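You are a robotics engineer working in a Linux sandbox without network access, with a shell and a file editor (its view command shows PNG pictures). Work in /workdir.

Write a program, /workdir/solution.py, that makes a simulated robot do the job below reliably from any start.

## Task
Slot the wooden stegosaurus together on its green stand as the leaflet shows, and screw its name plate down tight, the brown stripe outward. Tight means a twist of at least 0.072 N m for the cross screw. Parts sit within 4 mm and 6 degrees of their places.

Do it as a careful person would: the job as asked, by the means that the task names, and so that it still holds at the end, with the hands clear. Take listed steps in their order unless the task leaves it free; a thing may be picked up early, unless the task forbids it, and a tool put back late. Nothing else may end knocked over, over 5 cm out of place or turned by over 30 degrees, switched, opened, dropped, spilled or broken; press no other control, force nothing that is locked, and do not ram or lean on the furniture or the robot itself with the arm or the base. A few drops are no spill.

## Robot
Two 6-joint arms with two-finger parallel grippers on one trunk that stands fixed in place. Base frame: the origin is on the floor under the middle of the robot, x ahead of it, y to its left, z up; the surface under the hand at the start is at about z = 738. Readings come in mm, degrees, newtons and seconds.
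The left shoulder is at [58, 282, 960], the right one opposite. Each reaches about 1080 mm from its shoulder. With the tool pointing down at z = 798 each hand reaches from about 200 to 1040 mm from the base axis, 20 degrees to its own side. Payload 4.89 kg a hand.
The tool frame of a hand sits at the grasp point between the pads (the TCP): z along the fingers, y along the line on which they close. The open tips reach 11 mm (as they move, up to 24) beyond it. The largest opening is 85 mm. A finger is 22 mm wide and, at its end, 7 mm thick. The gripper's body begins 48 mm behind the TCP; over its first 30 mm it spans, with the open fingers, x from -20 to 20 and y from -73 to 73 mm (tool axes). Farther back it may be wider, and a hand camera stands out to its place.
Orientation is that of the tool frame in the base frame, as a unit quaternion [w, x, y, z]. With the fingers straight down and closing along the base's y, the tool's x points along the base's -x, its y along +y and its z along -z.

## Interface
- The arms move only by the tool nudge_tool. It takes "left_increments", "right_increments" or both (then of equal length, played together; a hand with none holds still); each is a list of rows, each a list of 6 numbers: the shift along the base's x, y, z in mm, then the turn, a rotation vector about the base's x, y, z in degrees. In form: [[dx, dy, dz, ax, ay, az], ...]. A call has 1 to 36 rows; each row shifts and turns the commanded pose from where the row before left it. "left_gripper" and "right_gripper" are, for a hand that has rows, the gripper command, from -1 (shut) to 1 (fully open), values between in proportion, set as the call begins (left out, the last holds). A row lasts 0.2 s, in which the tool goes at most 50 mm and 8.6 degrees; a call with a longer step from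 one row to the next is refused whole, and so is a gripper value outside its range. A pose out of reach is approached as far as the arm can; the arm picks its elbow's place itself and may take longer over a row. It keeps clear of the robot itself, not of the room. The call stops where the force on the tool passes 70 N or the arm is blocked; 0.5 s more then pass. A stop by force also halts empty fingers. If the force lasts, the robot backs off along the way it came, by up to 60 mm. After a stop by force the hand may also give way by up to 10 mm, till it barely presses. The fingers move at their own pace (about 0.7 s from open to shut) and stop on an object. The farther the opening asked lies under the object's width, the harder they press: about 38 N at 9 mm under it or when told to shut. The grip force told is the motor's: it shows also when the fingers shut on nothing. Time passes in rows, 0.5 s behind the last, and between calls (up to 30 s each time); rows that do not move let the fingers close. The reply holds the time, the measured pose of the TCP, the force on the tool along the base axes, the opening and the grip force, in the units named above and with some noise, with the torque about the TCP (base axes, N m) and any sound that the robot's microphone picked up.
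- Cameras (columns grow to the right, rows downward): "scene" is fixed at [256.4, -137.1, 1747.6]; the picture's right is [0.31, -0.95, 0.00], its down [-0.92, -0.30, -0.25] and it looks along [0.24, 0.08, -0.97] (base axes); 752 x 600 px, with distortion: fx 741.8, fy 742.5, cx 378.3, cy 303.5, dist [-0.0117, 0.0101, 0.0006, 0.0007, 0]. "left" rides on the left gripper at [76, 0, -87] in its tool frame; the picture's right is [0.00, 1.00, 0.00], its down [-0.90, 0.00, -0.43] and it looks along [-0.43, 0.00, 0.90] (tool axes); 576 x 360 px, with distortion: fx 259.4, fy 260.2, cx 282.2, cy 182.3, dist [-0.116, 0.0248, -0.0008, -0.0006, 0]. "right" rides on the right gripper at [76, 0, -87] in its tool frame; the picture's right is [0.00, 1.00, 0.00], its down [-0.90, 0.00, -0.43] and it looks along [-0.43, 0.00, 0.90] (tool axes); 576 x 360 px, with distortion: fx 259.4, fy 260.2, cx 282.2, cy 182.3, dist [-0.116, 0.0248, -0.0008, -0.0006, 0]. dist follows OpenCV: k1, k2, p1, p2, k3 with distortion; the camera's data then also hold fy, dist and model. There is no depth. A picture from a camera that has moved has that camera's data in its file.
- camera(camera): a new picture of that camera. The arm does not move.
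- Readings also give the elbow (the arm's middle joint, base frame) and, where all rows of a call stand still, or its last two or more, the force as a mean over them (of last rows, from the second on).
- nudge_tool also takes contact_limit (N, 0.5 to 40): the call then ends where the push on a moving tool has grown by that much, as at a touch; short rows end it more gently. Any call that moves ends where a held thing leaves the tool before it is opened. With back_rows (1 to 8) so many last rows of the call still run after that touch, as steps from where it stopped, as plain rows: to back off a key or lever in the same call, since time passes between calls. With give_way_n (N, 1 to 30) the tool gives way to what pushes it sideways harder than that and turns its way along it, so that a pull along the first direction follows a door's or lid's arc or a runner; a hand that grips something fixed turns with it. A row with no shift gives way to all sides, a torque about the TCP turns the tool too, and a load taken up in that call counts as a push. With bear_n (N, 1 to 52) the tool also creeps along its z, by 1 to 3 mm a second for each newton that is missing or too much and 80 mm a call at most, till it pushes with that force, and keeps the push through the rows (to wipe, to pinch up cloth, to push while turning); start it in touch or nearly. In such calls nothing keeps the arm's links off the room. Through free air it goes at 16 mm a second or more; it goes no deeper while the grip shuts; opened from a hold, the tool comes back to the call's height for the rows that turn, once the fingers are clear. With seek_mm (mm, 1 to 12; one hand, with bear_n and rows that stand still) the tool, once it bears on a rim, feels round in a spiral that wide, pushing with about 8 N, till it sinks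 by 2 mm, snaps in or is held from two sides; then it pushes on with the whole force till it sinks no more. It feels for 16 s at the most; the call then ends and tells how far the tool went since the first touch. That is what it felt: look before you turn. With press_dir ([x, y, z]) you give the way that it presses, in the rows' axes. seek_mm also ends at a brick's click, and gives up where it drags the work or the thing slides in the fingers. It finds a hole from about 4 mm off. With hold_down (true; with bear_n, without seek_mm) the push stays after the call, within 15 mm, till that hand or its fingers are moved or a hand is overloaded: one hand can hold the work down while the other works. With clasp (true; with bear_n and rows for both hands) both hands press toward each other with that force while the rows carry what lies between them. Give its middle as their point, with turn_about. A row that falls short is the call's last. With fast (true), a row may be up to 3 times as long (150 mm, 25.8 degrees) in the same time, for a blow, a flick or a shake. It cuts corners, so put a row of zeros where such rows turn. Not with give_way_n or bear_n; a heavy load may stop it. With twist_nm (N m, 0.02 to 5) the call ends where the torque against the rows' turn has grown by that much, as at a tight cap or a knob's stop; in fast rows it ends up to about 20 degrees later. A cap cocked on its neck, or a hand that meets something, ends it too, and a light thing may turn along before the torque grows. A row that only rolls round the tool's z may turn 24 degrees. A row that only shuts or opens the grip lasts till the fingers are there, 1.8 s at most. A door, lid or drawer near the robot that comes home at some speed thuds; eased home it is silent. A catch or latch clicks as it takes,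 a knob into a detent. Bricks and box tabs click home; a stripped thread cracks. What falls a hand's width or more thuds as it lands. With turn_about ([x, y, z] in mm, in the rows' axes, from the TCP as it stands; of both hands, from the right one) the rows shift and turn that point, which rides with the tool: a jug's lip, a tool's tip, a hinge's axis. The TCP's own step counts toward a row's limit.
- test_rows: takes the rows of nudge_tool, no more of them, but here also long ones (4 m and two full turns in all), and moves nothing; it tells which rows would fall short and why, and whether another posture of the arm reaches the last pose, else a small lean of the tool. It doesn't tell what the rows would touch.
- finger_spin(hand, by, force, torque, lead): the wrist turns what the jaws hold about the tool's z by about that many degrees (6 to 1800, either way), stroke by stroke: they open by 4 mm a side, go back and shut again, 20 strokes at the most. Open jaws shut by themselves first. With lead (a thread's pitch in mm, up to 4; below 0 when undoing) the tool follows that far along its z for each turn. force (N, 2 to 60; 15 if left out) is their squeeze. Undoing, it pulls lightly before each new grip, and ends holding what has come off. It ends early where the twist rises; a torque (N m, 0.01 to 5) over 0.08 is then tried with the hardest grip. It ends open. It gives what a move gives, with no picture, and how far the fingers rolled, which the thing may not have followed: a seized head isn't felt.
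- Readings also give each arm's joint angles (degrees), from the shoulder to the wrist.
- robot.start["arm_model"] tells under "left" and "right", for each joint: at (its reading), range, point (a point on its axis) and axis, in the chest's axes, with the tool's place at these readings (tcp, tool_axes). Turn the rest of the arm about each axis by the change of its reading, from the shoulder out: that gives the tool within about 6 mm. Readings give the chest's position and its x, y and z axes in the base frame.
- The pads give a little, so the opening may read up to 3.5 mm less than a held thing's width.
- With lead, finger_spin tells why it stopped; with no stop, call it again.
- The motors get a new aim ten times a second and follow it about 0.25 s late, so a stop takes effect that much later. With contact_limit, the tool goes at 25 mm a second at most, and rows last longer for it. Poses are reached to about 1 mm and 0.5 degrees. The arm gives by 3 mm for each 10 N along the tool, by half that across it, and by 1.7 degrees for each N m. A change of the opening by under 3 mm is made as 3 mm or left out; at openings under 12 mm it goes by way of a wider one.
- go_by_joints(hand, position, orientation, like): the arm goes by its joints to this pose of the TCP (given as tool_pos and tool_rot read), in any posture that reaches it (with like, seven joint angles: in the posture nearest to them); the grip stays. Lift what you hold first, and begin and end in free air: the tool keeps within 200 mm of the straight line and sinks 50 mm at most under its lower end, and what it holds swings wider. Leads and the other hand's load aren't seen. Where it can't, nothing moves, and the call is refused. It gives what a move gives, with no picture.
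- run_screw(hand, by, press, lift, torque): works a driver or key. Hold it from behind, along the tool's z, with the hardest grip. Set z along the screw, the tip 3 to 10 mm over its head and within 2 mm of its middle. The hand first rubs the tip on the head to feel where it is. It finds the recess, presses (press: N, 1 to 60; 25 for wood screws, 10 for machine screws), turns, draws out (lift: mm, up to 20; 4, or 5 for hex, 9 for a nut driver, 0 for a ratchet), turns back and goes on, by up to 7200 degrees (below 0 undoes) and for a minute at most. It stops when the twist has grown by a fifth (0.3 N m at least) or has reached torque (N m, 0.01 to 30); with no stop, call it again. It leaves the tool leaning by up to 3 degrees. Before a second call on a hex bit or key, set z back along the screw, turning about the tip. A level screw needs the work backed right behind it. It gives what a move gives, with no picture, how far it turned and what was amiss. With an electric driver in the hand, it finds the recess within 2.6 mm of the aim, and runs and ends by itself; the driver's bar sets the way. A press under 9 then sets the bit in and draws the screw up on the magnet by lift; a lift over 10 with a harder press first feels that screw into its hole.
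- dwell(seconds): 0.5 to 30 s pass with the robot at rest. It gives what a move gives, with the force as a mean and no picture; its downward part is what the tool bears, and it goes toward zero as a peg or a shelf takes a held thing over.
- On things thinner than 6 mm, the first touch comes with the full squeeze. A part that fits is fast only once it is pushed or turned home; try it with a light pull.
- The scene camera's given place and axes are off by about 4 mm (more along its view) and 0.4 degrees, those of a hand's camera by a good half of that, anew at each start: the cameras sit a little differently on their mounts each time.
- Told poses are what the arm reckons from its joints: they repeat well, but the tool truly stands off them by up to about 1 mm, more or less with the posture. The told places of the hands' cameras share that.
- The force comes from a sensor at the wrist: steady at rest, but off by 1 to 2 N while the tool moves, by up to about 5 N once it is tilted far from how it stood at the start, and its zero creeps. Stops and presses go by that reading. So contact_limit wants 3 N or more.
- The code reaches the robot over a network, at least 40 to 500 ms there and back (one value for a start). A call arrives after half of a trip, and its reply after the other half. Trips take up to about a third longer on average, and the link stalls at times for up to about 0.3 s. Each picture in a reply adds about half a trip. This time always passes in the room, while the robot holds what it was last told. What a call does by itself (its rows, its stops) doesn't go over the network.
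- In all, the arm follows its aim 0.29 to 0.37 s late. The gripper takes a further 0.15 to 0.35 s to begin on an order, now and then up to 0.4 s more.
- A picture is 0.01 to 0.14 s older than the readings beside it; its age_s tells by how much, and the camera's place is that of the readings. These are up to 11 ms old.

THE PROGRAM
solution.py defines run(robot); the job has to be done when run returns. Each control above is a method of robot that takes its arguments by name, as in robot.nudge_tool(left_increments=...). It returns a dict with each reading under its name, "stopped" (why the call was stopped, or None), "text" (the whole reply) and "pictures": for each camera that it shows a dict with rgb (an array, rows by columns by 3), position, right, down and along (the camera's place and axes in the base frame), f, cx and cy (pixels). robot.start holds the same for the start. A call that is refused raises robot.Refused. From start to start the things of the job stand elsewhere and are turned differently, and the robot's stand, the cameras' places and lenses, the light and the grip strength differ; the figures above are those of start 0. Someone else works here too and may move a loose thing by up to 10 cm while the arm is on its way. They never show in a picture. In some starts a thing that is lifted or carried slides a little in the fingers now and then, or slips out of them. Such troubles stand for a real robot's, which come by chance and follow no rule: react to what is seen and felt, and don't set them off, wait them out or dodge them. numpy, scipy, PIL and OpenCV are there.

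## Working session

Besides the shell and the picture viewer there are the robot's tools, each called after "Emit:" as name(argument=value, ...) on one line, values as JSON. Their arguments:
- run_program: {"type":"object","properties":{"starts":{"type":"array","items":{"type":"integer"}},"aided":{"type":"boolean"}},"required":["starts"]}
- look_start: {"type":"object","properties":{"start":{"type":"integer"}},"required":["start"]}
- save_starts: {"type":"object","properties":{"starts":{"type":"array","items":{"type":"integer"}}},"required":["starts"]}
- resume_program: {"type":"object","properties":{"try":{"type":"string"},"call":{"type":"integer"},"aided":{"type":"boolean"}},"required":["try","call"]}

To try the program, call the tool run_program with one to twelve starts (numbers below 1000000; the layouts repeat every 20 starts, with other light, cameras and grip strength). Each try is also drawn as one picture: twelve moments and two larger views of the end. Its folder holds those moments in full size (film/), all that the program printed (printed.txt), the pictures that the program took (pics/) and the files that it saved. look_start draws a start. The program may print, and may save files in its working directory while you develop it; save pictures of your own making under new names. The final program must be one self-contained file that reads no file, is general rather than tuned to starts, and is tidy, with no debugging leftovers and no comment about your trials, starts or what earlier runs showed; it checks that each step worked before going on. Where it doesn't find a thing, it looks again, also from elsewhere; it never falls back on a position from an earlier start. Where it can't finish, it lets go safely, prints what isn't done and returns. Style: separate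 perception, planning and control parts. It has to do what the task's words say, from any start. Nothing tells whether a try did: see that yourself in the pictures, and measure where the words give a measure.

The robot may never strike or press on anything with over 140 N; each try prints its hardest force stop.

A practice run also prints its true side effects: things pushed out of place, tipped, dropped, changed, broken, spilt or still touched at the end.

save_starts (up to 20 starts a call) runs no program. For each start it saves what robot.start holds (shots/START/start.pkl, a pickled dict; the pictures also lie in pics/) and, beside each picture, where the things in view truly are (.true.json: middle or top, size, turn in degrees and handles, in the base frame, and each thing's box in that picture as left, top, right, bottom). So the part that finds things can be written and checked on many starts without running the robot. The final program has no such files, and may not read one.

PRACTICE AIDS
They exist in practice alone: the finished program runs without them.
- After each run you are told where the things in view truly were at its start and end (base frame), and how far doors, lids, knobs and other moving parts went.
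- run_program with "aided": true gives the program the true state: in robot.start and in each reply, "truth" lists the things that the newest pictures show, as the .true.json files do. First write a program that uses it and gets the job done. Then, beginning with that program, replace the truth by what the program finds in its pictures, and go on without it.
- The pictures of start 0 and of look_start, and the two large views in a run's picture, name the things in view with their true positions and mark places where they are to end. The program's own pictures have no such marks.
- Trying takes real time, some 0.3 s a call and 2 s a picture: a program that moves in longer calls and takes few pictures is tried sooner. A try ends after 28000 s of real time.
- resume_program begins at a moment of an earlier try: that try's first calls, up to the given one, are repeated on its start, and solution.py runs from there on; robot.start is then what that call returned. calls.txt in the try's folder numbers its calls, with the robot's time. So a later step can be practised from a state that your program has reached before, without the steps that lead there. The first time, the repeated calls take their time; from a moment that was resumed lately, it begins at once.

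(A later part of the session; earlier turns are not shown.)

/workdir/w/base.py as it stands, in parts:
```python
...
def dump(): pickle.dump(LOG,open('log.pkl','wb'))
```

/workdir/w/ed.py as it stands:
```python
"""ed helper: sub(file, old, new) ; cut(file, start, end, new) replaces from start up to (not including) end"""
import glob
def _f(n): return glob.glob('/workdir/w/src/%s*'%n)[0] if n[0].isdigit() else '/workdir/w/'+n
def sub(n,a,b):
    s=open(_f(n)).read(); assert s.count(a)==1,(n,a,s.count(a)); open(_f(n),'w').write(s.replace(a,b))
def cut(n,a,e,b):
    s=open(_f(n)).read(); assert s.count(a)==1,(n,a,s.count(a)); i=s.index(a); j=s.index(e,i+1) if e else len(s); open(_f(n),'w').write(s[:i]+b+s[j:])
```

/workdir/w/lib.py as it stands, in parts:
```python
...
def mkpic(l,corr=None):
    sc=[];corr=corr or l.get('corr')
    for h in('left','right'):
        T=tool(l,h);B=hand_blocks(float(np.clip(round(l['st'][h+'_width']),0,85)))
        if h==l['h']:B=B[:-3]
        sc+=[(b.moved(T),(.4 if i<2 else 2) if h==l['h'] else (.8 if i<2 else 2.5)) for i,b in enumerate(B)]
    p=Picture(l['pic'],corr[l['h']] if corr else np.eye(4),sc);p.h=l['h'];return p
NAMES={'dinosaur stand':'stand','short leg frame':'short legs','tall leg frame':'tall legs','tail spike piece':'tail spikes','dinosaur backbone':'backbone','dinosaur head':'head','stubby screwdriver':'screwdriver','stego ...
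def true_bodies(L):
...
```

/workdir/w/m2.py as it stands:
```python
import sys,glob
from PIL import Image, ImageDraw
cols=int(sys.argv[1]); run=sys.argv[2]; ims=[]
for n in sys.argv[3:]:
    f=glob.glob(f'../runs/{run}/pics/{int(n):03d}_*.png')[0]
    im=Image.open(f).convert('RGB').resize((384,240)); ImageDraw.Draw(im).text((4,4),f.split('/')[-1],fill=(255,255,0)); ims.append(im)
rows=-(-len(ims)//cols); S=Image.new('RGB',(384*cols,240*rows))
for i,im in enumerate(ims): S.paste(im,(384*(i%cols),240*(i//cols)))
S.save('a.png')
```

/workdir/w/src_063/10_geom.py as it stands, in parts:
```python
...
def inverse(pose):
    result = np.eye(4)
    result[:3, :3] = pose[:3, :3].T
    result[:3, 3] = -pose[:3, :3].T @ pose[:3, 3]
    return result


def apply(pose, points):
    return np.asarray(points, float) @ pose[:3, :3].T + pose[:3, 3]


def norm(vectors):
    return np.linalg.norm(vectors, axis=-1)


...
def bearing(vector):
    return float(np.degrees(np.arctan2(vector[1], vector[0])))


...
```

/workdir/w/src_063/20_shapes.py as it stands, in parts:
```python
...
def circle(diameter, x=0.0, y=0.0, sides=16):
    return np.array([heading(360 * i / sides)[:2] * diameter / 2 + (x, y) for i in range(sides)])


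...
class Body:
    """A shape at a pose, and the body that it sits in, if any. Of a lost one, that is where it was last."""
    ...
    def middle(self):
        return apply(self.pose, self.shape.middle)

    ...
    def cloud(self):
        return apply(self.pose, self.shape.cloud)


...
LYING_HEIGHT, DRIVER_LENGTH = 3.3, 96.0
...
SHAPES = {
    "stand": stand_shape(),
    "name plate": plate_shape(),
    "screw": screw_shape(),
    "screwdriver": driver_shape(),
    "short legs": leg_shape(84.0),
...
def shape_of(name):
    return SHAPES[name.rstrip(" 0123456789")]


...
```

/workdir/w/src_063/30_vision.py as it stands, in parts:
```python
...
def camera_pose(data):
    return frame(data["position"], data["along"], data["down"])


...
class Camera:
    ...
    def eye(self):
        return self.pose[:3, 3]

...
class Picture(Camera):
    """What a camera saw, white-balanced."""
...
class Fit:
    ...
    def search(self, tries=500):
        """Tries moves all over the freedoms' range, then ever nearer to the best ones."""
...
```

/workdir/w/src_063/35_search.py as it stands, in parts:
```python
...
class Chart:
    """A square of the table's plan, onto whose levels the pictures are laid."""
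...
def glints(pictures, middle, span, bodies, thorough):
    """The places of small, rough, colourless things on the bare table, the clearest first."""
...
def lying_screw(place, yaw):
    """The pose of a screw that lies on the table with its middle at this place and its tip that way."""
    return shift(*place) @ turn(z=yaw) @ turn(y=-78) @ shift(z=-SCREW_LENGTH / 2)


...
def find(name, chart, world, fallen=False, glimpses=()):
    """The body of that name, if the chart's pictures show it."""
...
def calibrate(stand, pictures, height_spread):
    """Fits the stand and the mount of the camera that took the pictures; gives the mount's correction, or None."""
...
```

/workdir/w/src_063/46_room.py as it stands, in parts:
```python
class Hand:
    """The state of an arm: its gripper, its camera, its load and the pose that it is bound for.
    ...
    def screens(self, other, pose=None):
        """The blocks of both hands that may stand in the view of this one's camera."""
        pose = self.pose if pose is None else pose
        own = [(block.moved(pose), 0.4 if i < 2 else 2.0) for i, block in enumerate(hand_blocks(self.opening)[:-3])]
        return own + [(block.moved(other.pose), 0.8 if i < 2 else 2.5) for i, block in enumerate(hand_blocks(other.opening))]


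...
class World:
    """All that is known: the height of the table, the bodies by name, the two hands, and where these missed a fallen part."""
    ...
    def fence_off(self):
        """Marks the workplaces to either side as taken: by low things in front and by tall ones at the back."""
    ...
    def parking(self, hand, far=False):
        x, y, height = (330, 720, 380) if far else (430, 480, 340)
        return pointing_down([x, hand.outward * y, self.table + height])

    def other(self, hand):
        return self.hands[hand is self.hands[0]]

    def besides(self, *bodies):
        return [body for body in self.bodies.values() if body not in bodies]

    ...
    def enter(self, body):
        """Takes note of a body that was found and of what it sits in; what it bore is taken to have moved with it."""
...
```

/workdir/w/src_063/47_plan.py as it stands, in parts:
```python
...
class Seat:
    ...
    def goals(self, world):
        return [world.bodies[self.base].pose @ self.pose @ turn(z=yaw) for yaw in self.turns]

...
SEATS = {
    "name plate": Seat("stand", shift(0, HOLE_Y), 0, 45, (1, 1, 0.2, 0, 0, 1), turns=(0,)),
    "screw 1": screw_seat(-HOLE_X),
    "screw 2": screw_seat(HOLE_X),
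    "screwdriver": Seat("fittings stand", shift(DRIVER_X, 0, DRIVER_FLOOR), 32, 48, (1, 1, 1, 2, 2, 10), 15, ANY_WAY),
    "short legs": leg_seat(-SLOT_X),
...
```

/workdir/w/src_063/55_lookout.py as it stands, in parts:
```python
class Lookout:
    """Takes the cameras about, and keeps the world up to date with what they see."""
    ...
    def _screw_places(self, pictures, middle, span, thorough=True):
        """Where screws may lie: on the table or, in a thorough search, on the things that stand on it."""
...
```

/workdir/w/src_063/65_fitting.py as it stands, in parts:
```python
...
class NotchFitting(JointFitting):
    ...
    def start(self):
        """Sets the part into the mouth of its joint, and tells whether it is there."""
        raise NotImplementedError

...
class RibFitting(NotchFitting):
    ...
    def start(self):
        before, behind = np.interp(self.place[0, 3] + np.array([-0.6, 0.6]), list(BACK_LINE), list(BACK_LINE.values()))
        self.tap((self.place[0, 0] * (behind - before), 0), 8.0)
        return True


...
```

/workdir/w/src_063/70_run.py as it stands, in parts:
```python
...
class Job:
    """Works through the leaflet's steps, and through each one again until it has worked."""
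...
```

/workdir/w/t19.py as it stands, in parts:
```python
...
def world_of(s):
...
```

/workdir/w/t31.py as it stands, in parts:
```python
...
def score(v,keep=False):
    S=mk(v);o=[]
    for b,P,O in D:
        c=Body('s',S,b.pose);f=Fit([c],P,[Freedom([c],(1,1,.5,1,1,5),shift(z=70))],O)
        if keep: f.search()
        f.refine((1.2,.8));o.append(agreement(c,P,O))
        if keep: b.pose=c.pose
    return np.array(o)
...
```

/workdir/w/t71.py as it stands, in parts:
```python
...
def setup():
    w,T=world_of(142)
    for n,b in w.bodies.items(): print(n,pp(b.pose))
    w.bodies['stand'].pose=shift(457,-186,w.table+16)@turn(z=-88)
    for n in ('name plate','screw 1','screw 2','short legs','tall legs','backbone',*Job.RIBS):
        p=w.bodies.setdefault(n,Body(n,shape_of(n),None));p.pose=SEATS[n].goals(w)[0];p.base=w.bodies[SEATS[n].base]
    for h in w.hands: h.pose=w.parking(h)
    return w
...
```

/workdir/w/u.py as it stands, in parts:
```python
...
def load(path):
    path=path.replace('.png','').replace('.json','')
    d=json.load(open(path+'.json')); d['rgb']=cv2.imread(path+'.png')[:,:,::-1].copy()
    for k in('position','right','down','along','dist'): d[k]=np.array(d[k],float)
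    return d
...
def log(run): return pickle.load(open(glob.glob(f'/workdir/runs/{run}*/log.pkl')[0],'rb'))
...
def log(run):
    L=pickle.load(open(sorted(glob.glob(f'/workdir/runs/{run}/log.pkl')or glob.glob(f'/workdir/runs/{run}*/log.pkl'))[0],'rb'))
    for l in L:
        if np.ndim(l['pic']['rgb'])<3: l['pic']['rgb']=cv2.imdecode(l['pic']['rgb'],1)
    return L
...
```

```bash
cd /workdir/w; sed -n '/^def weighted_median/,/^def glints/p' src/35_search.py; cat t41.py; cat t35.py; cat u.py | head -40; ls ../runs | tr '\n' ' '; df -h /workdir | tail -1
```

```text
def weighted_median(values, weights):
    order = np.argsort(values, axis=0)
    running = np.cumsum(np.take_along_axis(weights, order, 0), axis=0)
    middle = np.take_along_axis(order, np.argmax(running >= running[-1] / 2, axis=0)[None], 0)
    return np.take_along_axis(values, middle, 0)[0]


def table_marks(pictures, points, bodies):
    """For a grid of points on the table: how rough, how unlike its surround, how coloured and how often seen each is."""
    layers, views = [], []
    for picture in pictures:
        rgb = cv2.GaussianBlur(picture.rgb, (0, 0), 0.6)
        grey = rgb.mean(2)
        window = 2 * int(np.clip(16 * picture.focal[0] / (picture.eye[2] - points[0, 0, 2]), 8, 40)) + 1
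        ground = np.float32(cv2.medianBlur(np.uint8(np.clip(grey, 0, 255)), window))
        rough = np.sqrt(np.maximum(cv2.cornerMinEigenVal(np.log(grey + 20), window // 8 * 2 + 1), 0)) * window
        unlike = np.abs(grey - ground) / (ground + 1) * (ground > 35)
        coloured = np.ptp(cv2.GaussianBlur(rgb, (0, 0), 1), axis=2) / (rgb.max(2) + 15)
        view = picture.open_view.copy()
        for body in bodies:
            for block in body.shape.blocks:
                picture.blank(view, apply(body.pose, block.skin(8)))
        pixels = picture.project(points)
        layers.append(sample(np.dstack([rough, unlike, coloured]), pixels))
        views.append(sample(cv2.erode(view, np.ones((7, 7), np.uint8)), pixels) > 0.99)
    weights = [np.float32(view / norm(points - picture.eye) ** 3) for view, picture in zip(views, pictures)]
    rows = [weighted_median(np.array(values), np.dstack([shares] * 3)) for values, shares in zip(zip(*layers), zip(*weights))]
    return [*cv2.split(np.array(rows)), np.float32(sum(views))]


def glints(pictures, middle, span, bodies, thorough):
from lib import *
import time,sys
D=pickle.load(open('screws.pkl','rb'));R=[];k=int(sys.argv[1])
for i,d in enumerate(D):
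    if i%2!=k or (d['r']=='039_start69' and d['p']>64): continue
    if d['true'] is None and d['score']<.15: continue
    ps=[mkpic(l) for l in d['ls']];l=d['ls'][-1]
    B=[Body(n,shape_of(n),T) for n,T in l['bodies'].items() if not n.startswith('screw')]
    f=lambda P:likeliest('screw 1',[lying_screw(p,y) for p in P for y in range(0,360,30)],ps,B,(2,2,.3,0,0,10))
    t=time.time();o=[f([d['place']])];t=time.time()-t
    g=[p for p in glints(ps,d['place'],45,B,True) if norm(p-d['place'])<14][:1]
    o.append(max(o[0],f(g),key=lambda x:x[1]))
    o.append(max(o[0],f([d['place']+5*heading(a) for a in range(0,360,60)]),key=lambda x:x[1]))
    e=lambda b:abs((bearing(b.pose[:3,2])+180-d['true']['yaw']+180)%360-180) if b and d['true'] else 0
    R.append((i,d['true'] is not None,t,*[x for b,s in o for x in (s,e(b))]))
pickle.dump(R,open('r41_%d.pkl'%k,'wb'))
from lib import *
D=pickle.load(open('screws.pkl','rb'));R=[]
for i,d in enumerate(D):
    ps=[mkpic(l) for l in d['ls']];l=d['ls'][-1]
    B=[Body(n,shape_of(n),T) for n,T in l['bodies'].items() if not n.startswith('screw')]
    glints.scores.clear();P=glints(ps,d['place'],42,B,3,2)
    s=max([sc for p,sc in zip(P,glints.scores) if norm(p-d['place'])<9],default=0)
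    R.append((d['true'] is not None,s,d['score'],i,len(ps)))
R=np.array(R)
T=R[R[:,0]==1];F=R[R[:,0]==0]
print('true',T[np.argsort(T[:,1])][:22,1:].T);print(np.percentile(T[:,1],[25,50,75]))
print('false',F[np.argsort(-F[:,1])][:14,1:].T)
import numpy as np, cv2, json, glob, pickle
def load(path):
    path=path.replace('.png','').replace('.json','')
    d=json.load(open(path+'.json')); d['rgb']=cv2.imread(path+'.png')[:,:,::-1].copy()
    for k in('position','right','down','along','dist'): d[k]=np.array(d[k],float)
    return d
def proj(c,P):
    P=np.asarray(P,float)-c['position']; x=P@c['right'];y=P@c['down'];z=P@c['along']; x=x/z;y=y/z
    k1,k2,p1,p2,k3=c['dist']; r=x*x+y*y; g=1+k1*r+k2*r*r+k3*r**3
    return np.stack([c['f']*(x*g+2*p1*x*y+p2*(r+2*x*x))+c['cx'],c['fy']*(y*g+p1*(r+2*y*y)+2*p2*x*y)+c['cy']],-1)
def rect(c,o,u,v,ur,vr,res):
    a=np.arange(ur[0],ur[1],res);b=np.arange(vr[1],vr[0],-res)
    P=np.array(o,float)+a[None,:,None]*np.array(u,float)+b[:,None,None]*np.array(v,float)
    q=proj(c,P).astype(np.float32)
    return cv2.remap(c['rgb'],q[...,0],q[...,1],cv2.INTER_CUBIC)
def save(n,im): cv2.imwrite('/workdir/w/'+n+'.png',np.clip(im,0,255).astype(np.uint8)[:,:,::-1] if im.ndim==3 else im)
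def grid(ims,n):
    h=max(i.shape[0] for i in ims);w=max(i.shape[1] for i in ims)
    ims=[np.pad(i if i.ndim==3 else np.dstack([i]*3),((0,h-i.shape[0]),(0,w-i.shape[1]),(0,0))) for i in ims]
    ims+= [ims[0]*0]*(-len(ims)%n)
    return np.vstack([np.hstack(ims[i:i+n]) for i in range(0,len(ims),n)])
def pics(run,cam='*'): return sorted(glob.glob(f'/workdir/runs/{run}*/pics/*_{cam}.png'))
def rectg(c,o,u,v,ur,vr,res,step=10,gain=1):
    im=np.clip(rect(c,o,u,v,ur,vr,res).astype(float)*gain,0,255).astype(np.uint8); ov=im.copy()
    for a in np.arange(np.ceil(ur[0]/step)*step,ur[1],step):
        x=int(round((a-ur[0])/res)); cv2.line(ov,(x,0),(x,im.shape[0]),(0,255,255),1)
    for b in np.arange(np.ceil(vr[0]/step)*step,vr[1],step):
        y=int(round((vr[1]-b)/res)); cv2.line(ov,(0,y),(im.shape[1],y),(0,255,255),1)
    im=cv2.addWeighted(im,.78,ov,.22,0)
    for a in np.arange(np.ceil(ur[0]/step)*step,ur[1],step):
        cv2.putText(im,'%d'%a,(int((a-ur[0])/res)-8,10),0,.33,(255,255,0),1)
    for b in np.arange(np.ceil(vr[0]/step)*step,vr[1],step):
        cv2.putText(im,'%d'%b,(0,int((vr[1]-b)/res)+3),0,.33,(255,255,0),1)
    return im
def ax(d): return np.array([np.cos(np.radians(d)),np.sin(np.radians(d)),0])
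def log(run): return pickle.load(open(glob.glob(f'/workdir/runs/{run}*/log.pkl')[0],'rb'))
def tool(l,h):
    from scipy.spatial.transform import Rotation as R
    q=l['st'][h+'_tool_rot'];T=np.eye(4);T[:3,:3]=R.from_quat([*q[1:],q[0]]).as_matrix();T[:3,3]=l['st'][h+'_tool_pos'];return T
def log(run):
002_start3 003_start6 004_start6 005_start6 006_start6 007_start6 008_start6 009_start6 010_start6 011_start6 012_start6 013_start8 013_start9 014_start21 014_start23 014_start24 014_start28 014_start29 014_start31 014_start33 014_start35 014_start37 014_start38 015_start20 015_start21 015_start22 015_start25 015_start26 015_start27 015_start30 015_start32 016_start22 016_start26 017_start21 018_start6 019_start6 020_start6 021_start6 022_start6 023_start6 024_start6 025_start6 026_start6 027_start6 028_start6 030_start44 030_start6 031_start44 031_start6 032_start44 032_start45 032_start50 032_start6 033_start44 034_start44 035_start21 035_start43 035_start44 035_start45 035_start49 035_start50 036_start50 037_start44 037_start50 038_start50 039_start60 039_start61 039_start62 039_start63 039_start64 039_start69 040_start61 040_start62 040_start65 040_start67 040_start68 040_start69 041_start62 042_start70 042_start71 042_start72 042_start82 042_start87 042_start89 044_start107 044_start109 044_start73 044_start74 044_start75 044_start76 045_start107 045_start66 045_start77 045_start78 045_start79 045_start89 046_start107 046_start66 046_start73 046_start78 047_start80 047_start81 047_start83 047_start84 047_start85 047_start89 048_start83 048_start86 048_start88 048_start90 048_start91 048_start92 049_start60 049_start63 049_start64 049_start65 049_start70 049_start71 050_start61 050_start62 050_start66 050_start68 050_start72 050_start73 051_start60 051_start62 051_start64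 051_start68 051_start71 051_start75 052_start63 052_start64 052_start65 052_start67 052_start69 052_start74 053_start120 053_start121 053_start122 053_start123 053_start124 053_start91 054_start64 054_start66 054_start67 054_start70 054_start72 054_start77 055_start70 056_start70 057_start70 058_start125 058_start126 058_start127 058_start128 058_start129 058_start130 060_start126 061_start126 062_start131 062_start132 062_start133 062_start134 062_start135 062_start136 063_start137 063_start138 063_start139 063_start140 063_start141 063_start142 /dev/vda        252G   15G   67G  18% /
```

```bash
cd /workdir/w; export OMP_NUM_THREADS=1 OPENBLAS_NUM_THREADS=1; cat dev.py; sed -n 38,60p u.py; cat > t72.py <<'E'
from t19 import *
for s in list(range(20)):
    w,T=world_of(s)
    if not w: continue
    others=[b for b in w.besides() if not b.name.startswith('screw ')]
    hull=cv2.convexHull(np.float32(np.vstack([b.cloud for b in others])[:,:2]))
    print(s,len(others),np.int32(w.bench[:2,3]),int(bearing(w.bench[:3,0])),[(np.int32(apply(inverse(w.bench),b.middle)[:2]).tolist(),int(cv2.pointPolygonTest(hull,tuple(map(float,b.middle[:2])),True))) for b in w.besides() if b.name.startswith('screw ')])
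E
python t72.py
```

```text
# ---- development wrapper ----
import pickle, time, traceback, warnings; warnings.filterwarnings("ignore", "Gimbal")
_LOG = []; _OUT = [None]; _LAST = {}; _TAG = ['']
np.set_printoptions(precision=2, suppress=True, linewidth=170)
def pp(T): return '[%.2f %.2f %.2f | %.2f %.2f %.2f]' % (*T[:3, 3], *Rotation.from_matrix(T[:3, :3]).as_euler('xyz', degrees=True))
def note(*a):
    print('%6.1f c%d p%d' % (_LAST.get('t', 0), _Spy.n, len(_LOG)), *[pp(x) if isinstance(x, np.ndarray) and x.shape == (4, 4) else '%.2f' % x if isinstance(x, float) else x for x in a], file=_OUT[0], flush=True)
_TRUE = {'short legs': 'short leg', 'tall legs': 'tall leg', 'tail spikes': 'tail spike', 'screw 1': 'cross', 'screw 2': 'cross', 'backbone': 'dinosaur backbone'}
def note_truth(*names):
    T = [t for l in _LOG[-2:][::-1] if l['n'] >= _Spy.n - 1 for t in l['truth'] or [] if 'centre' in t]
    S = [t for t in T if t['name'] == 'dinosaur stand']; out = {}
    for t in T:
        if any(_TRUE.get(n, n) in t['name'] for n in names):
            rel = ' rel%s' % apply(inverse(shift(*S[0]['centre']) @ turn(z=S[0]['yaw']) @ shift(z=8)), t['centre']).round() if S and t['name'] != 'dinosaur stand' else ''
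            out['%s %s y%d t%d%s' % (t['name'][-9:], np.int32(t['centre']), t['yaw'], t['tilt'], rel)] = 1
    if out: note('   TRUTH', '; '.join(out))
class _Spy:
    n = 0; world = None
    def __init__(s, r): s.r = r; s.start = r.start; s.Refused = r.Refused; _LAST.update({k: v for k, v in r.start.items() if k not in ('pictures', 'truth', 'arm_model')})
    def __getattr__(s, name):
        def f(**k):
            d = getattr(s.r, name)(**k); _Spy.n += 1
            if name == 'camera':
                w = _Spy.world; pic = dict(d['pictures'][k['camera']])
                pic['rgb'] = cv2.imencode('.png', np.asarray(pic['rgb'], np.uint8))[1]
                _LOG.append(dict(tag=_TAG[0], h=k['camera'], pic=pic, st=dict(_LAST), truth=d.get('truth'), n=_Spy.n,
                                 corr={h.side: h.correction.copy() for h in w.hands} if w else None, table=w.table if w else None,
                                 bodies={n: b.pose.copy() for n, b in w.bodies.items()} if w else None,
                                 loads={h.side: (h.load.name, h.hold.copy()) for h in w.hands if h.load}, bench=w.bench, bases={n: b.base and b.base.name for n, b in w.bodies.items()}))
            elif 't' in d:
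                _LAST.update({k: v for k, v in d.items() if k not in ('pictures', 'truth', 'text')})
                h = k.get('hand') or ('left' if 'left_increments' in k else 'right')
                print('c%d' % _Spy.n, name, h, {a: np.round(np.sum(b, 0), 1).tolist() + [len(b)] if 'incr' in a else b for a, b in k.items()}, d[h + '_tool_pos'], d[h + '_contact_force'], d[h + '_torque'], d[h + '_width'], d['stopped'], d.get('heard'), file=open('calls.log', 'a'))
                ex = [l[:200] for l in d['text'].split('\n') if not l.startswith(('t:', 'left_', 'right_', 'chest', 'stops so')) and 'joints allow' not in l and 'as was asked' not in l]
                if ex: note('   >', name, {a: b for a, b in k.items() if 'incr' not in a}, ex)
            return d
        return f
def restore(robot, run, i):
    l = pickle.load(open('/workdir/runs/%s/log.pkl' % run, 'rb'))[i]
    st = pickle.load(open('/workdir/runs/%s/start.pkl' % run, 'rb')); robot.start = st; pickle.dump(st, open('start.pkl', 'wb'))
    rig = Rig(robot); w = rig.world; w.table = l['table']
    for n, T in l['bodies'].items(): w.bodies[n] = Body(n, shape_of(n), T)
    for n, b in l['bases'].items(): w.bodies[n].base = w.bodies.get(b)
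    w.fence_off(); now = robot.dwell(seconds=0.5)
    for a in rig.arms:
        a.correction = l['corr'][a.side]
        if a.side in l['loads']: a.load, a.hold = w.bodies[l['loads'][a.side][0]], l['loads'][a.side][1]; a.gripped = a.hold
        a.read(now); a.aim = a.pose
    return rig
_run = run
_World = World
class World(_World):
    def __init__(s, *a): super().__init__(*a); _Spy.world = s
def run(robot):
    _OUT[0] = open('out.txt', 'w'); t = time.process_time()
    pickle.dump(dict(robot.start), open('start.pkl', 'wb'))
    try: _run(_Spy(robot))
    except Exception:
        note(traceback.format_exc()); print(traceback.format_exc()[-100:])
    finally:
        note('cpu', time.process_time() - t); pickle.dump(_LOG, open('log.pkl', 'wb'))
    from scipy.spatial.transform import Rotation as R
    q=l['st'][h+'_tool_rot'];T=np.eye(4);T[:3,:3]=R.from_quat([*q[1:],q[0]]).as_matrix();T[:3,3]=l['st'][h+'_tool_pos'];return T
def log(run):
    L=pickle.load(open(sorted(glob.glob(f'/workdir/runs/{run}/log.pkl')or glob.glob(f'/workdir/runs/{run}*/log.pkl'))[0],'rb'))
    for l in L:
        if np.ndim(l['pic']['rgb'])<3: l['pic']['rgb']=cv2.imdecode(l['pic']['rgb'],1)
    return L
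def sheet(L,idx,n=5,k=.66):
    ims=[]
    for i in idx:
        im=cv2.resize(np.array(L[i]['pic']['rgb']),None,fx=k,fy=k,interpolation=cv2.INTER_AREA if k<1 else cv2.INTER_CUBIC);cv2.putText(im,str(i),(4,16),0,.55,(255,255,0),2);ims.append(im)
    save('a',grid(ims,n))
0 12 [ 522 -134] -1 [([-200, 36], -45), ([-199, 127], -40)]
1 11 [545  63] 7 [([88, 15], 55), ([200, -51], -56)]
2 13 [ 469 -174] 4 [([132, 128], 43), ([-21, 134], 87)]
3 14 [674 -39] 10 [([-105, -61], 77), ([32, -247], -46)]
4 12 [611 -16] -13 [([-66, 313], -27), ([139, -268], -90)]
5 13 [ 733 -125] 20 [([53, 150], 110), ([-124, 188], -28)]
6 14 [439 -73] 2 [([22, -161], 92), ([91, -187], 82)]
7 11 [ 525 -180] -12 [([-88, -308], -116), ([-201, 98], -38)]
8 14 [693 -98] -30 [([22, -142], 129), ([-158, 154], -30)]
9 14 [ 879 -117] -7 [([-172, -223], -39), ([-11, 133], 121)]
10 14 [696 -62] 0 [([-101, 151], 9), ([74, -217], -12)]
11 11 [545  57] -2 [([144, 100], -34), ([-187, -62], -45)]
12 14 [720  34] 2 [([-24, -143], 139), ([-128, -307], -53)]
13 12 [ 490 -222] -19 [([-89, 289], 13), ([211, 23], -61)]
14 13 [663  -3] 18 [([-75, -361], -59), ([93, -236], -15)]
15 14 [737 -29] 16 [([-58, -223], -18), ([-162, -232], -92)]
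16 12 [730  23] 4 [([-143, 129], 37), ([-113, -291], -37)]
17 13 [ 494 -213] -13 [([41, -287], -62), ([208, -185], 30)]
18 14 [ 442 -148] 4 [([-116, 100], 85), ([-102, -308], -82)]
19 13 [774 -10] 17 [([-172, 53], -36), ([-180, -165], -40)]
```

```bash
cd /workdir/w; export OMP_NUM_THREADS=1 OPENBLAS_NUM_THREADS=1; cat > t73.py <<'E'
# dataset of surveys: pictures, bodies, true screws
from lib import *
import os
os.makedirs('sv',exist_ok=True)
for r in sorted(os.listdir('../runs')):
    if r[:3] not in ('039','040','042','044','045','047','048','053','062') or not os.path.exists('../runs/%s/log.pkl'%r): continue
    L=pickle.load(open('../runs/%s/log.pkl'%r,'rb'))
    k=next((i for i,l in enumerate(L) if l['tag'] not in ('cal','sweep')),None)
    if not k: continue
    S=[]
    for l in L[:k]:
        for t in l['truth'] or []:
            if t['name']=='cross screw' and 'centre' in t and all(norm(np.subtract(t['centre'],s))>8 for s in S): S.append(t['centre'])
    pickle.dump(dict(L=L[:k],after=L[k],S=S),open('sv/%s.pkl'%r,'wb')); print(r,k,len(S),end='; ')
E
python t73.py
cat > t74.py <<'E'
# the same for final runs
from t67 import *
st=pickle.load(open('../shots/142/start.pkl','rb'))
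def survey_of(run,s):
    st=pickle.load(open('../shots/%d/start.pkl'%s,'rb'));w,T=world_of(s);P={h:[] for h in w.hands}
    for h in w.hands: h.pose=w.parking(h)
    for f in sorted(glob.glob('../runs/%s/pics/*.png'%run))[3:23]:
        d=json.load(open(f[:-3]+'json')); d['rgb']=cv2.imread(f)[...,::-1].copy(); h=w.hands['right' in f]
        P[h].append(Picture(d,np.eye(4),h.screens(w.other(h),camera_pose(d)@inverse(h.mount))))
    out=[]
    for h,ps in P.items():
        c=calibrate(copy.copy(w.bodies['stand']),ps[:6],0)
        for p in ps: p.pose=p.told@c
        out+=ps
    S=[w.bodies.pop(n).middle for n in ('screw 1','screw 2') if n in w.bodies]
    mid=np.r_[w.bodies['stand'].middle[:2],w.table+LYING_HEIGHT];ch=Chart(out,mid,480)
    for n in Lookout.STOCK:
        b=find(n,ch,w); b and w.enter(b)
    return w,out,S,mid
def survey_dev(r):
    d=pickle.load(open('sv/%s.pkl'%r,'rb'));a=d['after'];w=World([]);w.table=a['table']
    for l in d['L']: l['pic']['rgb']=cv2.imdecode(l['pic']['rgb'],1)
    for n,T in a['bodies'].items(): w.bodies[n]=Body(n,shape_of(n),T)
    w.fence_off()
    return w,[mkpic(l,a['corr']) for l in d['L']],d['S'],np.r_[w.bodies['stand'].middle[:2],w.table+LYING_HEIGHT]
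def places(w,ps,mid,thorough):
    lo=Lookout.__new__(Lookout);lo.world=w;lo.examined=[]
    return lo._screw_places(ps,mid,430,thorough)
def ranks(P,S): return sorted(next((i for i,p in enumerate(P) if norm((p-s)[:2])<10),99) for s in S)
if __name__=='__main__':
    w,ps,S,mid=survey_of('063_start142',142)
    for th in (False,True):
        P=places(w,ps,mid,th);print(ranks(P,S),[np.int32(apply(inverse(w.bench),p)[:2]).tolist() for p in P])
E
python t74.py
```

```text
039_start60 20 2; 039_start61 20 2; 039_start62 20 2; 039_start63 20 2; 039_start64 20 2; 039_start69 19 2; 040_start61 20 2; 040_start62 20 2; 040_start65 20 2; 040_start67 20 2; 040_start68 20 2; 040_start69 19 2; 042_start70 20 2; 042_start71 20 2; 042_start72 20 2; 042_start82 20 2; 042_start87 20 2; 042_start89 20 2; 044_start107 20 2; 044_start109 19 2; 044_start73 20 2; 044_start74 20 2; 044_start75 20 2; 044_start76 20 2; 045_start107 20 2; 045_start66 20 2; 045_start77 20 2; 045_start78 20 2; 045_start79 20 2; 045_start89 20 2; 047_start80 20 2; 047_start81 20 2; 047_start83 20 2; 047_start84 20 2; 047_start85 20 2; 047_start89 20 2; 048_start83 20 2; 048_start86 20 2; 048_start88 20 2; 048_start90 20 2; 048_start91 20 2; 048_start92 20 2; 053_start120 20 2; 053_start121 20 2; 053_start122 20 2; 053_start123 20 2; 053_start124 20 2; 053_start91 20 2; 062_start131 20 2; 062_start132 20 2; 062_start133 20 2; 062_start134 20 2; 062_start135 20 2; 062_start136 20 2; [0, 1] [[-25, 134], [129, 130], [-290, 186], [237, -199], [129, 61], [-298, -120], [42, -138], [-297, -96], [68, 87], [-191, -416], [52, 224], [65, -213]]
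[0, 1] [[-25, 134], [129, 130], [55, 97], [-59, 95], [-47, 375], [-72, 334], [-290, 186], [128, 62], [-242, -287], [237, -199], [41, -138], [49, 224], [161, -189], [98, 67], [65, 90], [-298, -120]]
```

```bash
cd /workdir/w; export OMP_NUM_THREADS=1 OPENBLAS_NUM_THREADS=1; python - <<'E'
from ed import *
sub('t74.py',"    mid=np.r_[w.bodies['stand'].middle[:2],w.table+LYING_HEIGHT];ch","    w.bodies={'stand':w.bodies['stand']}\n    mid=np.r_[w.bodies['stand'].middle[:2],w.table+LYING_HEIGHT];ch")
sub('t74.py',"    for th in (False,True):","    for n,b in w.bodies.items(): print(n,pp(b.pose))\n    print(S)\n    for th in (False,True):")
E
python t74.py;  python m2.py 5 063_start142 006 009 011 014 016 019 030 032 034 037 041 044 046 049 051 054 065 067 069 072 104 109 111 114 117
```

```text
stand [470.00 -174.00 757.00 | 0.00 0.00 -86.00]
leaflet [710.50 -137.47 741.25 | 0.00 0.00 -88.42]
backbone [636.27 -184.09 753.29 | 0.00 0.00 -97.60]
backbone rest [636.42 -183.99 741.46 | 0.00 0.00 -97.64]
orange rib [451.29 -338.15 745.30 | 0.00 0.00 175.87]
yellow rib [470.77 116.20 745.23 | 0.00 0.00 -32.88]
red rib [432.62 141.25 744.87 | 0.00 0.00 147.73]
blue rib [394.00 166.16 744.64 | 0.00 0.00 147.81]
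tail spikes [405.49 -334.70 745.24 | 0.00 0.00 175.60]
long rack [451.81 128.35 740.82 | 0.00 0.00 146.95]
short rack [451.14 -338.22 741.09 | 0.00 0.00 175.71]
tall legs [509.22 90.98 744.97 | 0.00 0.00 146.86]
short legs [497.16 -341.46 745.10 | 0.00 0.00 175.96]
screwdriver [342.30 -381.20 744.17 | 0.00 0.00 98.36]
fittings stand [350.23 -270.59 740.95 | 0.00 0.00 -93.79]
name plate [358.12 -173.79 760.94 | 0.00 0.00 -93.69]
head [579.88 -79.18 740.95 | 0.00 0.00 -101.40]
[array([593.07, -36.13, 744.27]), array([439.07, -41.13, 744.27])]
[0, 1] [[-25, 134], [129, 130], [-290, 186], [237, -199], [129, 61], [-298, -120], [42, -138], [-297, -96], [68, 87], [-191, -416], [52, 224], [65, -213]]
[0, 1] [[-25, 134], [129, 130], [55, 97], [-59, 95], [-47, 375], [-72, 334], [-290, 186], [128, 62], [-242, -287], [237, -199], [161, -189], [41, -138], [49, 224], [98, 67], [65, 90], [-298, -120]]
```

View /workdir/w/a.png

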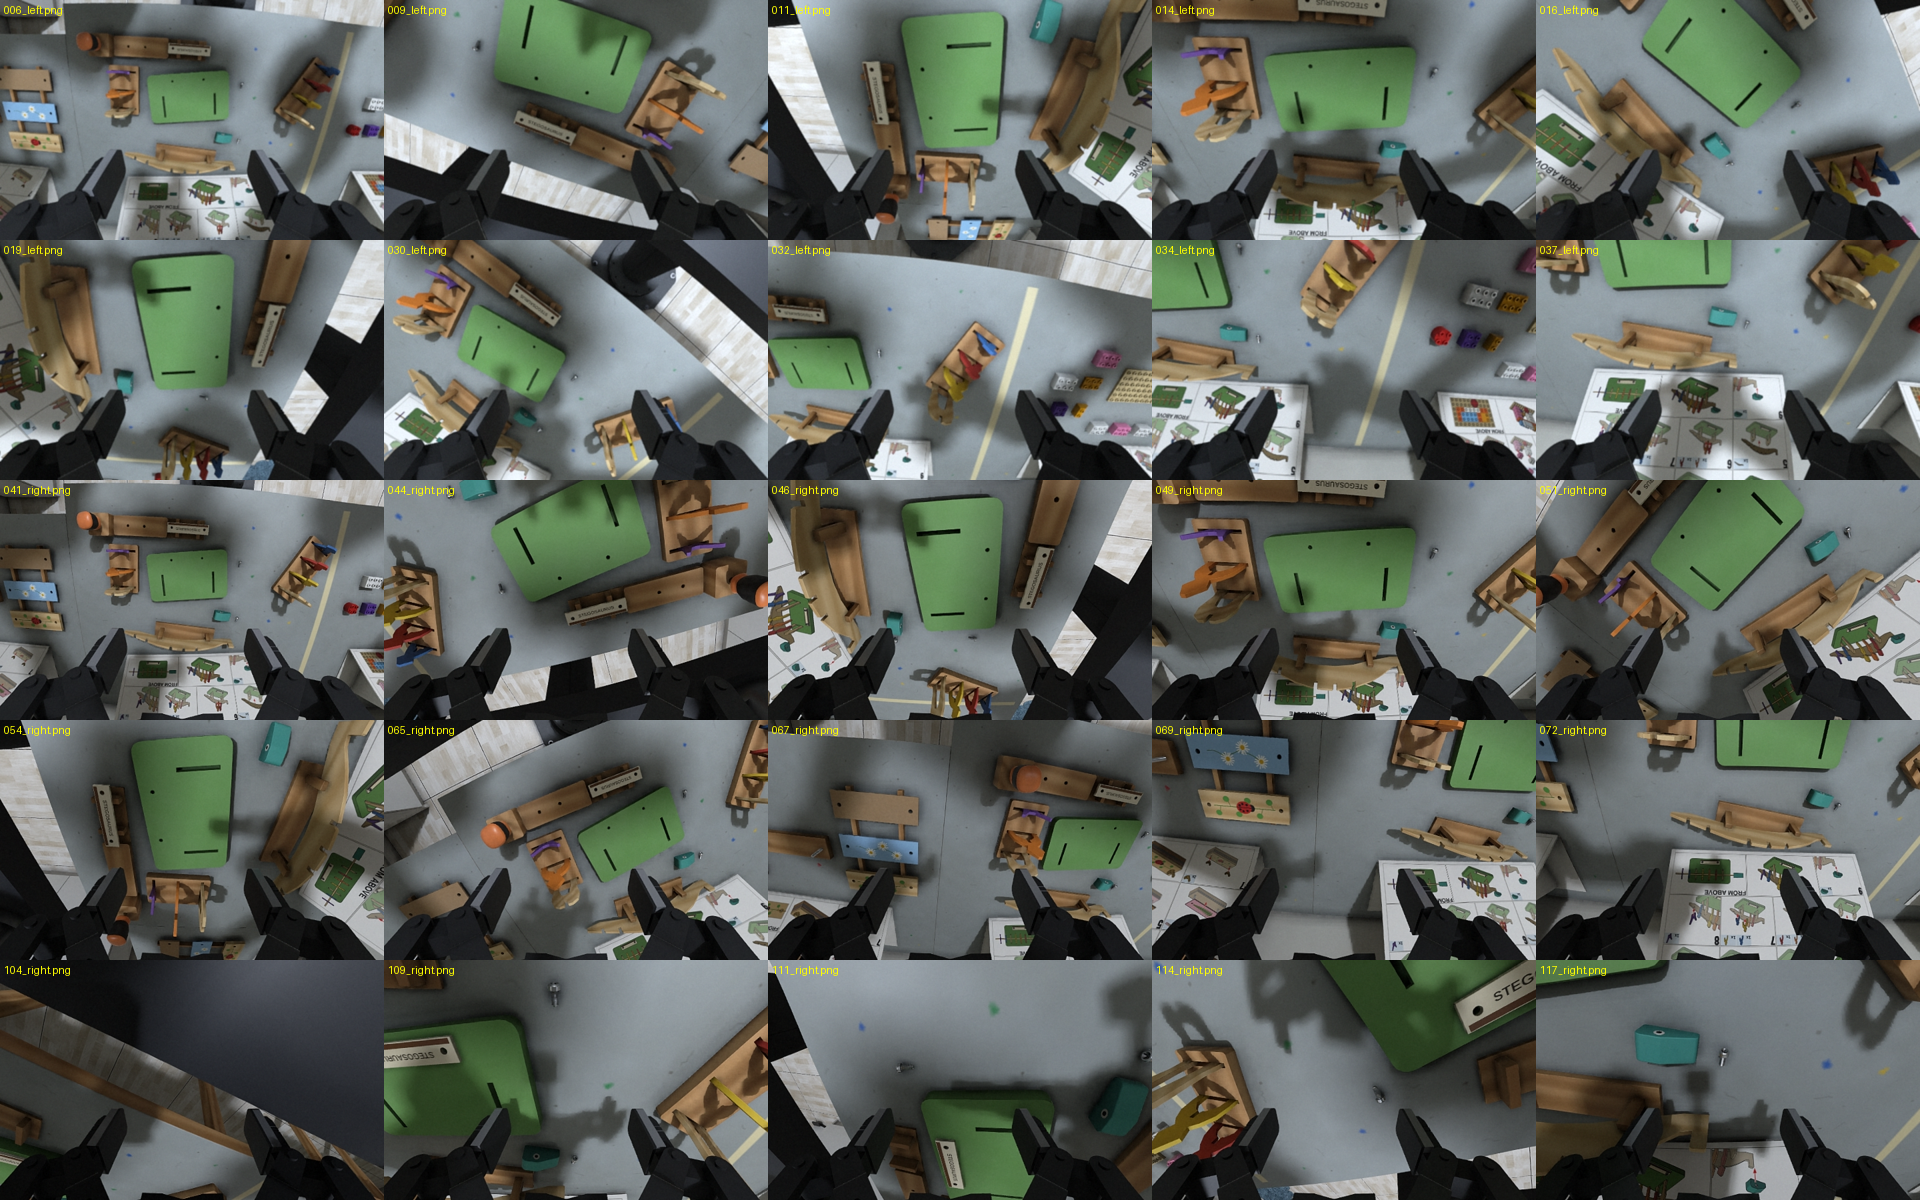

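```bash
cd /workdir/w; export OMP_NUM_THREADS=1 OPENBLAS_NUM_THREADS=1; cat > t75.py <<'E'
from t74 import *
import lib
SC=[]
def peaks2(score,points,least):
    places=[];SC.clear();peaks2.map=score.copy()
    while len(places)<12 and score.max()>least:
        c,r=cv2.minMaxLoc(score)[3];SC.append(round(float(score.max()),2));places.append(points[r,c]);cv2.circle(score,(c,r),9,0,-1)
    return places
lib.peaks=peaks2
def load142():
    w,ps,S,mid=survey_of('063_start142',142)
    corr={'left':inverse(ps[0].told)@ps[0].pose,'right':inverse(ps[-1].told)@ps[-1].pose}
    w.bodies['name plate'].pose=SEATS['name plate'].goals(w)[0]; w.hands[0].opening=35.
    w.bodies['screw 1']=Body('screw 1',SHAPES['screw'],lying_screw(S[0],0))
    def get(a,b):
        out=[]
        for f in sorted(glob.glob('../runs/063_start142/pics/*.png')):
            if a<=int(f.split('/')[-1][:3])<=b:
                d=json.load(open(f[:-3]+'json')); d['rgb']=cv2.imread(f)[...,::-1].copy(); h=w.hands['right' in f]
                out.append(Picture(d,corr[h.side],h.screens(w.other(h),camera_pose(d)@inverse(h.mount))))
        return out
    return w,mid,get
if __name__=='__main__':
    w,mid,get=load142(); ims=[]
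    for a,b in ((184,204),(242,262),(289,309),(344,364),(109,114)):
        ps=get(a,b);P=glints(ps,mid,430,w.besides(),True);print(len(ps),[(*np.int32(apply(inverse(w.bench),p)[:2]).tolist(),s) for p,s in zip(P,SC)])
E
python t75.py
```

```text
10 [(-228, -73, 0.95), (129, 62, 0.64), (41, -138, 0.61), (-221, 58, 0.58), (237, -198, 0.57), (63, 93, 0.55), (-227, -58, 0.54), (-75, 126, 0.44), (163, -189, 0.42), (64, -100, 0.38), (49, 226, 0.37), (33, -207, 0.33)]
10 [(100, 67, 1.05), (-324, -359, 0.97), (-289, 230, 0.91), (-250, -259, 0.9), (-241, -293, 0.9), (-193, 261, 0.85), (-277, -172, 0.83), (-279, 339, 0.6), (-226, -80, 0.59), (-223, 284, 0.59), (-242, -279, 0.56), (-201, -382, 0.54)]
10 [(-373, -396, 1.09), (-287, 245, 1.07), (-243, -290, 1.06), (-238, 256, 0.87), (-323, -355, 0.85), (-194, 234, 0.84), (-205, -298, 0.66), (-269, 238, 0.61), (237, -198, 0.6), (-201, 155, 0.59), (129, 62, 0.57), (-74, 126, 0.57)]
10 [(129, 62, 0.67), (-242, -288, 0.67), (41, -138, 0.58), (-221, 55, 0.55), (237, -198, 0.54), (63, 93, 0.48), (-75, 126, 0.48), (-246, 80, 0.46), (-243, -318, 0.41), (163, -189, 0.41), (64, -100, 0.4), (51, 226, 0.37)]
3 [(-73, 127, 0.96), (87, 314, 0.33), (36, 223, 0.27), (6, 168, 0.26), (52, 101, 0.24), (74, 70, 0.23), (96, 75, 0.2), (107, 113, 0.17), (-88, 47, 0.16)]
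```

```bash
cd /workdir/w; sed -n '/^def best_pictures/,/^def stripe_contrast/p' src/35_search.py; cat > t76.py <<'E'
import re,glob,numpy as np,collections
D=[]
for f in glob.glob('../runs/0[56]*/calls.log'):
    for l in open(f):
        m=re.search(r"increments': \[0.0, 0.0, 0.0, 0.0, 0.0, 0.0, 1\], '\w+_gripper': (-?[\d.e-]+)\} \[.*?\] \[.*?\] \[.*?\] (-?[\d.]+) (.*)",l)
        if m: D.append(((float(m[1])+1)*42.5,float(m[2]),m[3][:30],f[8:21],l.split()[0]))
E=np.array([d[:2] for d in D]);print(len(D))
o=E[E[:,0]>0.1];d=o[:,1]-o[:,0];print(np.percentile(d,[0,.5,5,50,95,99.5,100]))
print([x for x in D if x[0]>0.1 and abs(x[1]-x[0])>2.6][:30])
z=E[E[:,0]<0.1][:,1];print(sorted(collections.Counter(np.round(z)).items()))
E
python t76.py | cut -c1-3000
```

```text
def best_pictures(body, pictures, others, count):
    """The pictures that show the most of the body, and largest."""
    cloud = body.cloud[::max(1, len(body.shape.cloud) // 60)]
    others = [other for other in others if other is not body]
    worth = np.array([picture.shows(cloud, others).mean() / norm(picture.eye - body.middle) for picture in pictures])
    return [pictures[i] for i in np.argsort(-worth)[:count] if worth[i] > 0]


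def prominence(screw, pictures, others):
    """About 2 where a lying screw stands out from its surround as rough and grey; well below 1 at other things."""
    def blurred(plan, width):
        return cv2.GaussianBlur(plan, (0, 0), 2 * width)

    x, y = np.meshgrid(*[np.arange(-24, 24, 0.5)] * 2)
    points = apply(shift(*screw.middle) @ turn(z=bearing(screw.pose[:3, 2])), np.dstack([x, y, 0 * x]))
    inside, ring = (np.abs(x) < 8) & (np.abs(y) < np.where(x > 3, 4.5, 2.5)), np.abs(np.hypot(x / 16, y / 13) - 1.15) < 0.15
    ratios = []
    for picture in pictures:
        open_ring = picture.shows(points[ring], others)
        if open_ring.mean() > 0.3 and picture.shows(points[inside], others).mean() > 0.7:
            rgb = sample(picture.rgb, picture.project(points))
            grey, coloured = np.log(rgb.mean(2) + 20), np.ptp(blurred(rgb, 1), axis=2) / (rgb.max(2) + 15)
            dy, dx = np.gradient(blurred(grey, 0.7))
            xx, yy, xy = blurred(dx * dx, 2), blurred(dy * dy, 2), blurred(dx * dy, 2)
            corners = np.sqrt(np.maximum(2 * (xx + yy) - np.hypot(2 * (xx - yy), 4 * xy), 0))
            detail = blurred(np.abs(blurred(grey, 0.7) - blurred(grey, 2.5)), 1)
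            rough = np.prod([plan[inside].mean() / (np.percentile(plan[ring][open_ring], 70) + 0.02) for plan in (corners, detail)])
            ratios.append(np.sqrt(rough) * ramp(coloured[inside].mean() - 0.7 * np.percentile(coloured[ring][open_ring], 30), 0.16, 0.08))
    return float(np.median(ratios)) / 1.5 if ratios else 0.0


def evidence(body, pictures, others):
    """From 0 to about 0.7: how well the pictures bear out the body's edges and its colour."""
    shape, score = body.shape, agreement(body, pictures, others)
    if shape is SHAPES["screw"] and body.pose[2, 2] < 0.3:
        return score * min(2.0, prominence(body, pictures, [other for other in others if other is not body]))
    if not shape.colour or not score or (body.name == "name plate" and stripe_contrast(body, pictures, others) > 2 * STRIPED):
        return score
    skin = shape.faces if shape.tinted.all() else shape.points[shape.tinted]
    points, within = (apply(body.pose, p) for p in (skin, np.clip(skin, shape.box.low + 1.5, shape.box.high - 1.5)))
    tints = [sample(p.tint(shape.colour), p.project(within)[None])[0, p.shows(points, {body, *others})] for p in pictures]
    return score * float(ramp(np.concatenate(tints + [[0]]).mean(), 0.08, 0.4))


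def likeliest(name, guesses, pictures, others, spread=(3, 3, 0.5, 0, 0, 4), rounds=1):
    """The body that is fitted from the guess that the pictures bear out best, and how well they do."""
    best, most = None, 0.0
    for pose in guesses:
        body = Body(name, shape_of(name), pose)
        views = best_pictures(body, pictures, others, 5)
        level = inverse(pose) @ shift(*body.middle)
        for _ in range(rounds):
            Fit([body], views, [Freedom([body], spread, level)], others).search().refine()
        score = evidence(body, views, others)
        if score > most and is_possible(body, others):
            best, most = body, score
    return best, most


def is_possible(body, others):
    """Whether the body has room of its own and, if it is the leaflet, faces the robot from beyond the rest."""
    if body.name == "leaflet":
        return body.pose[0, 1] > 0.5 and all(apply(inverse(body.pose), other.middle)[1] < 0 for other in others)
    return not any(overlap(body, other) for other in others)


def overlap(body, other):
    """Whether most of the body lies inside the other one."""
    if norm(body.middle - other.middle) > other.shape.radius:
        return False
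    points = apply(inverse(other.pose), body.cloud)
    inside = np.min([block.distance(points) for block in other.shape.blocks], axis=0) < 1.5
    return inside.mean() > (0.5 if body.shape.colour == other.shape.colour else 0.8)


def distinct(shape, poses):
    """The poses without those at which the shape fills much the same space as at an earlier one."""
    kept = []
    for pose in poses:
        cloud = apply(pose, shape.cloud[::7])
        if all(cdist(cloud, apply(other, shape.cloud)).min(1).max() > 7 for other in kept):
            kept.append(pose)
    return kept


def stripe_contrast(plate, pictures, others):
2350
[-4.31846616 -0.6075     -0.3         0.1         1.98720076  2.57045384
  2.87412159]
[(39.0, 41.6, 'None None', '050_start68/c', 'c248'), (27.0, 29.6, 'None None', '054_start77/c', 'c629'), (59.5184661619752, 55.2, 'stopped in row 1 (left hand): ', '054_start64/c', 'c410'), (27.0, 29.6, 'None None', '054_start64/c', 'c543'), (27.0, 29.7, 'None None', '052_start63/c', 'c788'), (18.725878405136882, 21.6, 'None None', '050_start72/c', 'c334'), (27.0, 29.6, 'None None', '050_start72/c', 'c612'), (55.22804677415357, 58.0, 'None None', '061_start126/', 'c89'), (27.0, 29.6, 'None None', '054_start66/c', 'c481')]
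[(np.float64(0.0), 181), (np.float64(4.0), 44), (np.float64(5.0), 337), (np.float64(8.0), 1), (np.float64(9.0), 37), (np.float64(10.0), 2), (np.float64(12.0), 1), (np.float64(13.0), 1), (np.float64(14.0), 3), (np.float64(16.0), 2), (np.float64(22.0), 79), (np.float64(24.0), 1), (np.float64(26.0), 2), (np.float64(28.0), 1), (np.float64(30.0), 6), (np.float64(31.0), 2), (np.float64(32.0), 16), (np.float64(42.0), 1), (np.float64(44.0), 8), (np.float64(46.0), 7), (np.float64(52.0), 5), (np.float64(53.0), 1), (np.float64(54.0), 14), (np.float64(58.0), 12)]
```

```bash
cd /workdir/w; export OMP_NUM_THREADS=1 OPENBLAS_NUM_THREADS=1; cat > t77.py <<'E'
from t19 import *
import os
def world_sv(r):
    d=pickle.load(open('sv/%s.pkl'%r,'rb'));a=d['after'];st=pickle.load(open('../runs/%s/start.pkl'%r,'rb'))
    w=World([Hand(h,st) for h in('left','right')]);w.table=a['table']
    for n,T in a['bodies'].items(): w.bodies[n]=Body(n,shape_of(n),T)
    for b in w.besides(): w.enter(b)
    w.fence_off()
    for h in w.hands: h.pose=w.parking(h)
    return w
R={int(f[9:-4])%20:f[:-4] for f in sorted(os.listdir('sv'))}
def seat(w,names):
    for n in names:
        p=w.bodies.setdefault(n,Body(n,shape_of(n),None));p.pose=SEATS[n].goals(w)[0];p.base=w.bodies[SEATS[n].base]
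if __name__=='__main__':
  for k in sorted(R):
    w=world_sv(R[k]);seat(w,('name plate','short legs','tall legs','backbone'));B=w.bodies['backbone'].cloud
    print(k,R[k],[(n,int(cdist(B,w.bodies[n].cloud).min()),int(cdist(B[:,:2],w.bodies[n].cloud[:,:2]).min())) for n in (*Job.RIBS,'tail spikes','head','screwdriver','leaflet') if n in w.bodies and cdist(B[:,:2],w.bodies[n].cloud[:,:2]).min()<60])
E
python t77.py
```

```text
0 053_start120 [('tail spikes', 55, 51)]
1 053_start121 [('orange rib', 42, 32), ('head', 45, 34)]
2 053_start122 [('orange rib', 41, 39)]
3 053_start123 [('head', 30, 13)]
4 053_start124 []
5 047_start85 [('tail spikes', 54, 50)]
6 048_start86 [('head', 31, 12)]
7 045_start107 [('orange rib', 56, 52), ('yellow rib', 42, 38), ('tail spikes', 25, 14)]
8 048_start88 [('red rib', 51, 50), ('yellow rib', 9, 4)]
9 047_start89 [('orange rib', 50, 42), ('tail spikes', 51, 46)]
10 048_start90 [('red rib', 44, 33), ('yellow rib', 65, 56), ('blue rib', 58, 49)]
11 062_start131 [('red rib', 52, 48), ('yellow rib', 54, 51), ('tail spikes', 58, 54)]
12 062_start132 [('head', 30, 1)]
13 062_start133 [('orange rib', 56, 53), ('tail spikes', 22, 10)]
14 062_start134 []
15 062_start135 []
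16 062_start136 [('orange rib', 47, 38), ('head', 42, 19)]
17 045_start77 [('orange rib', 21, 6), ('tail spikes', 48, 44)]
18 045_start78 [('tail spikes', 63, 59)]
19 045_start79 [('orange rib', 63, 56), ('tail spikes', 56, 52)]
```

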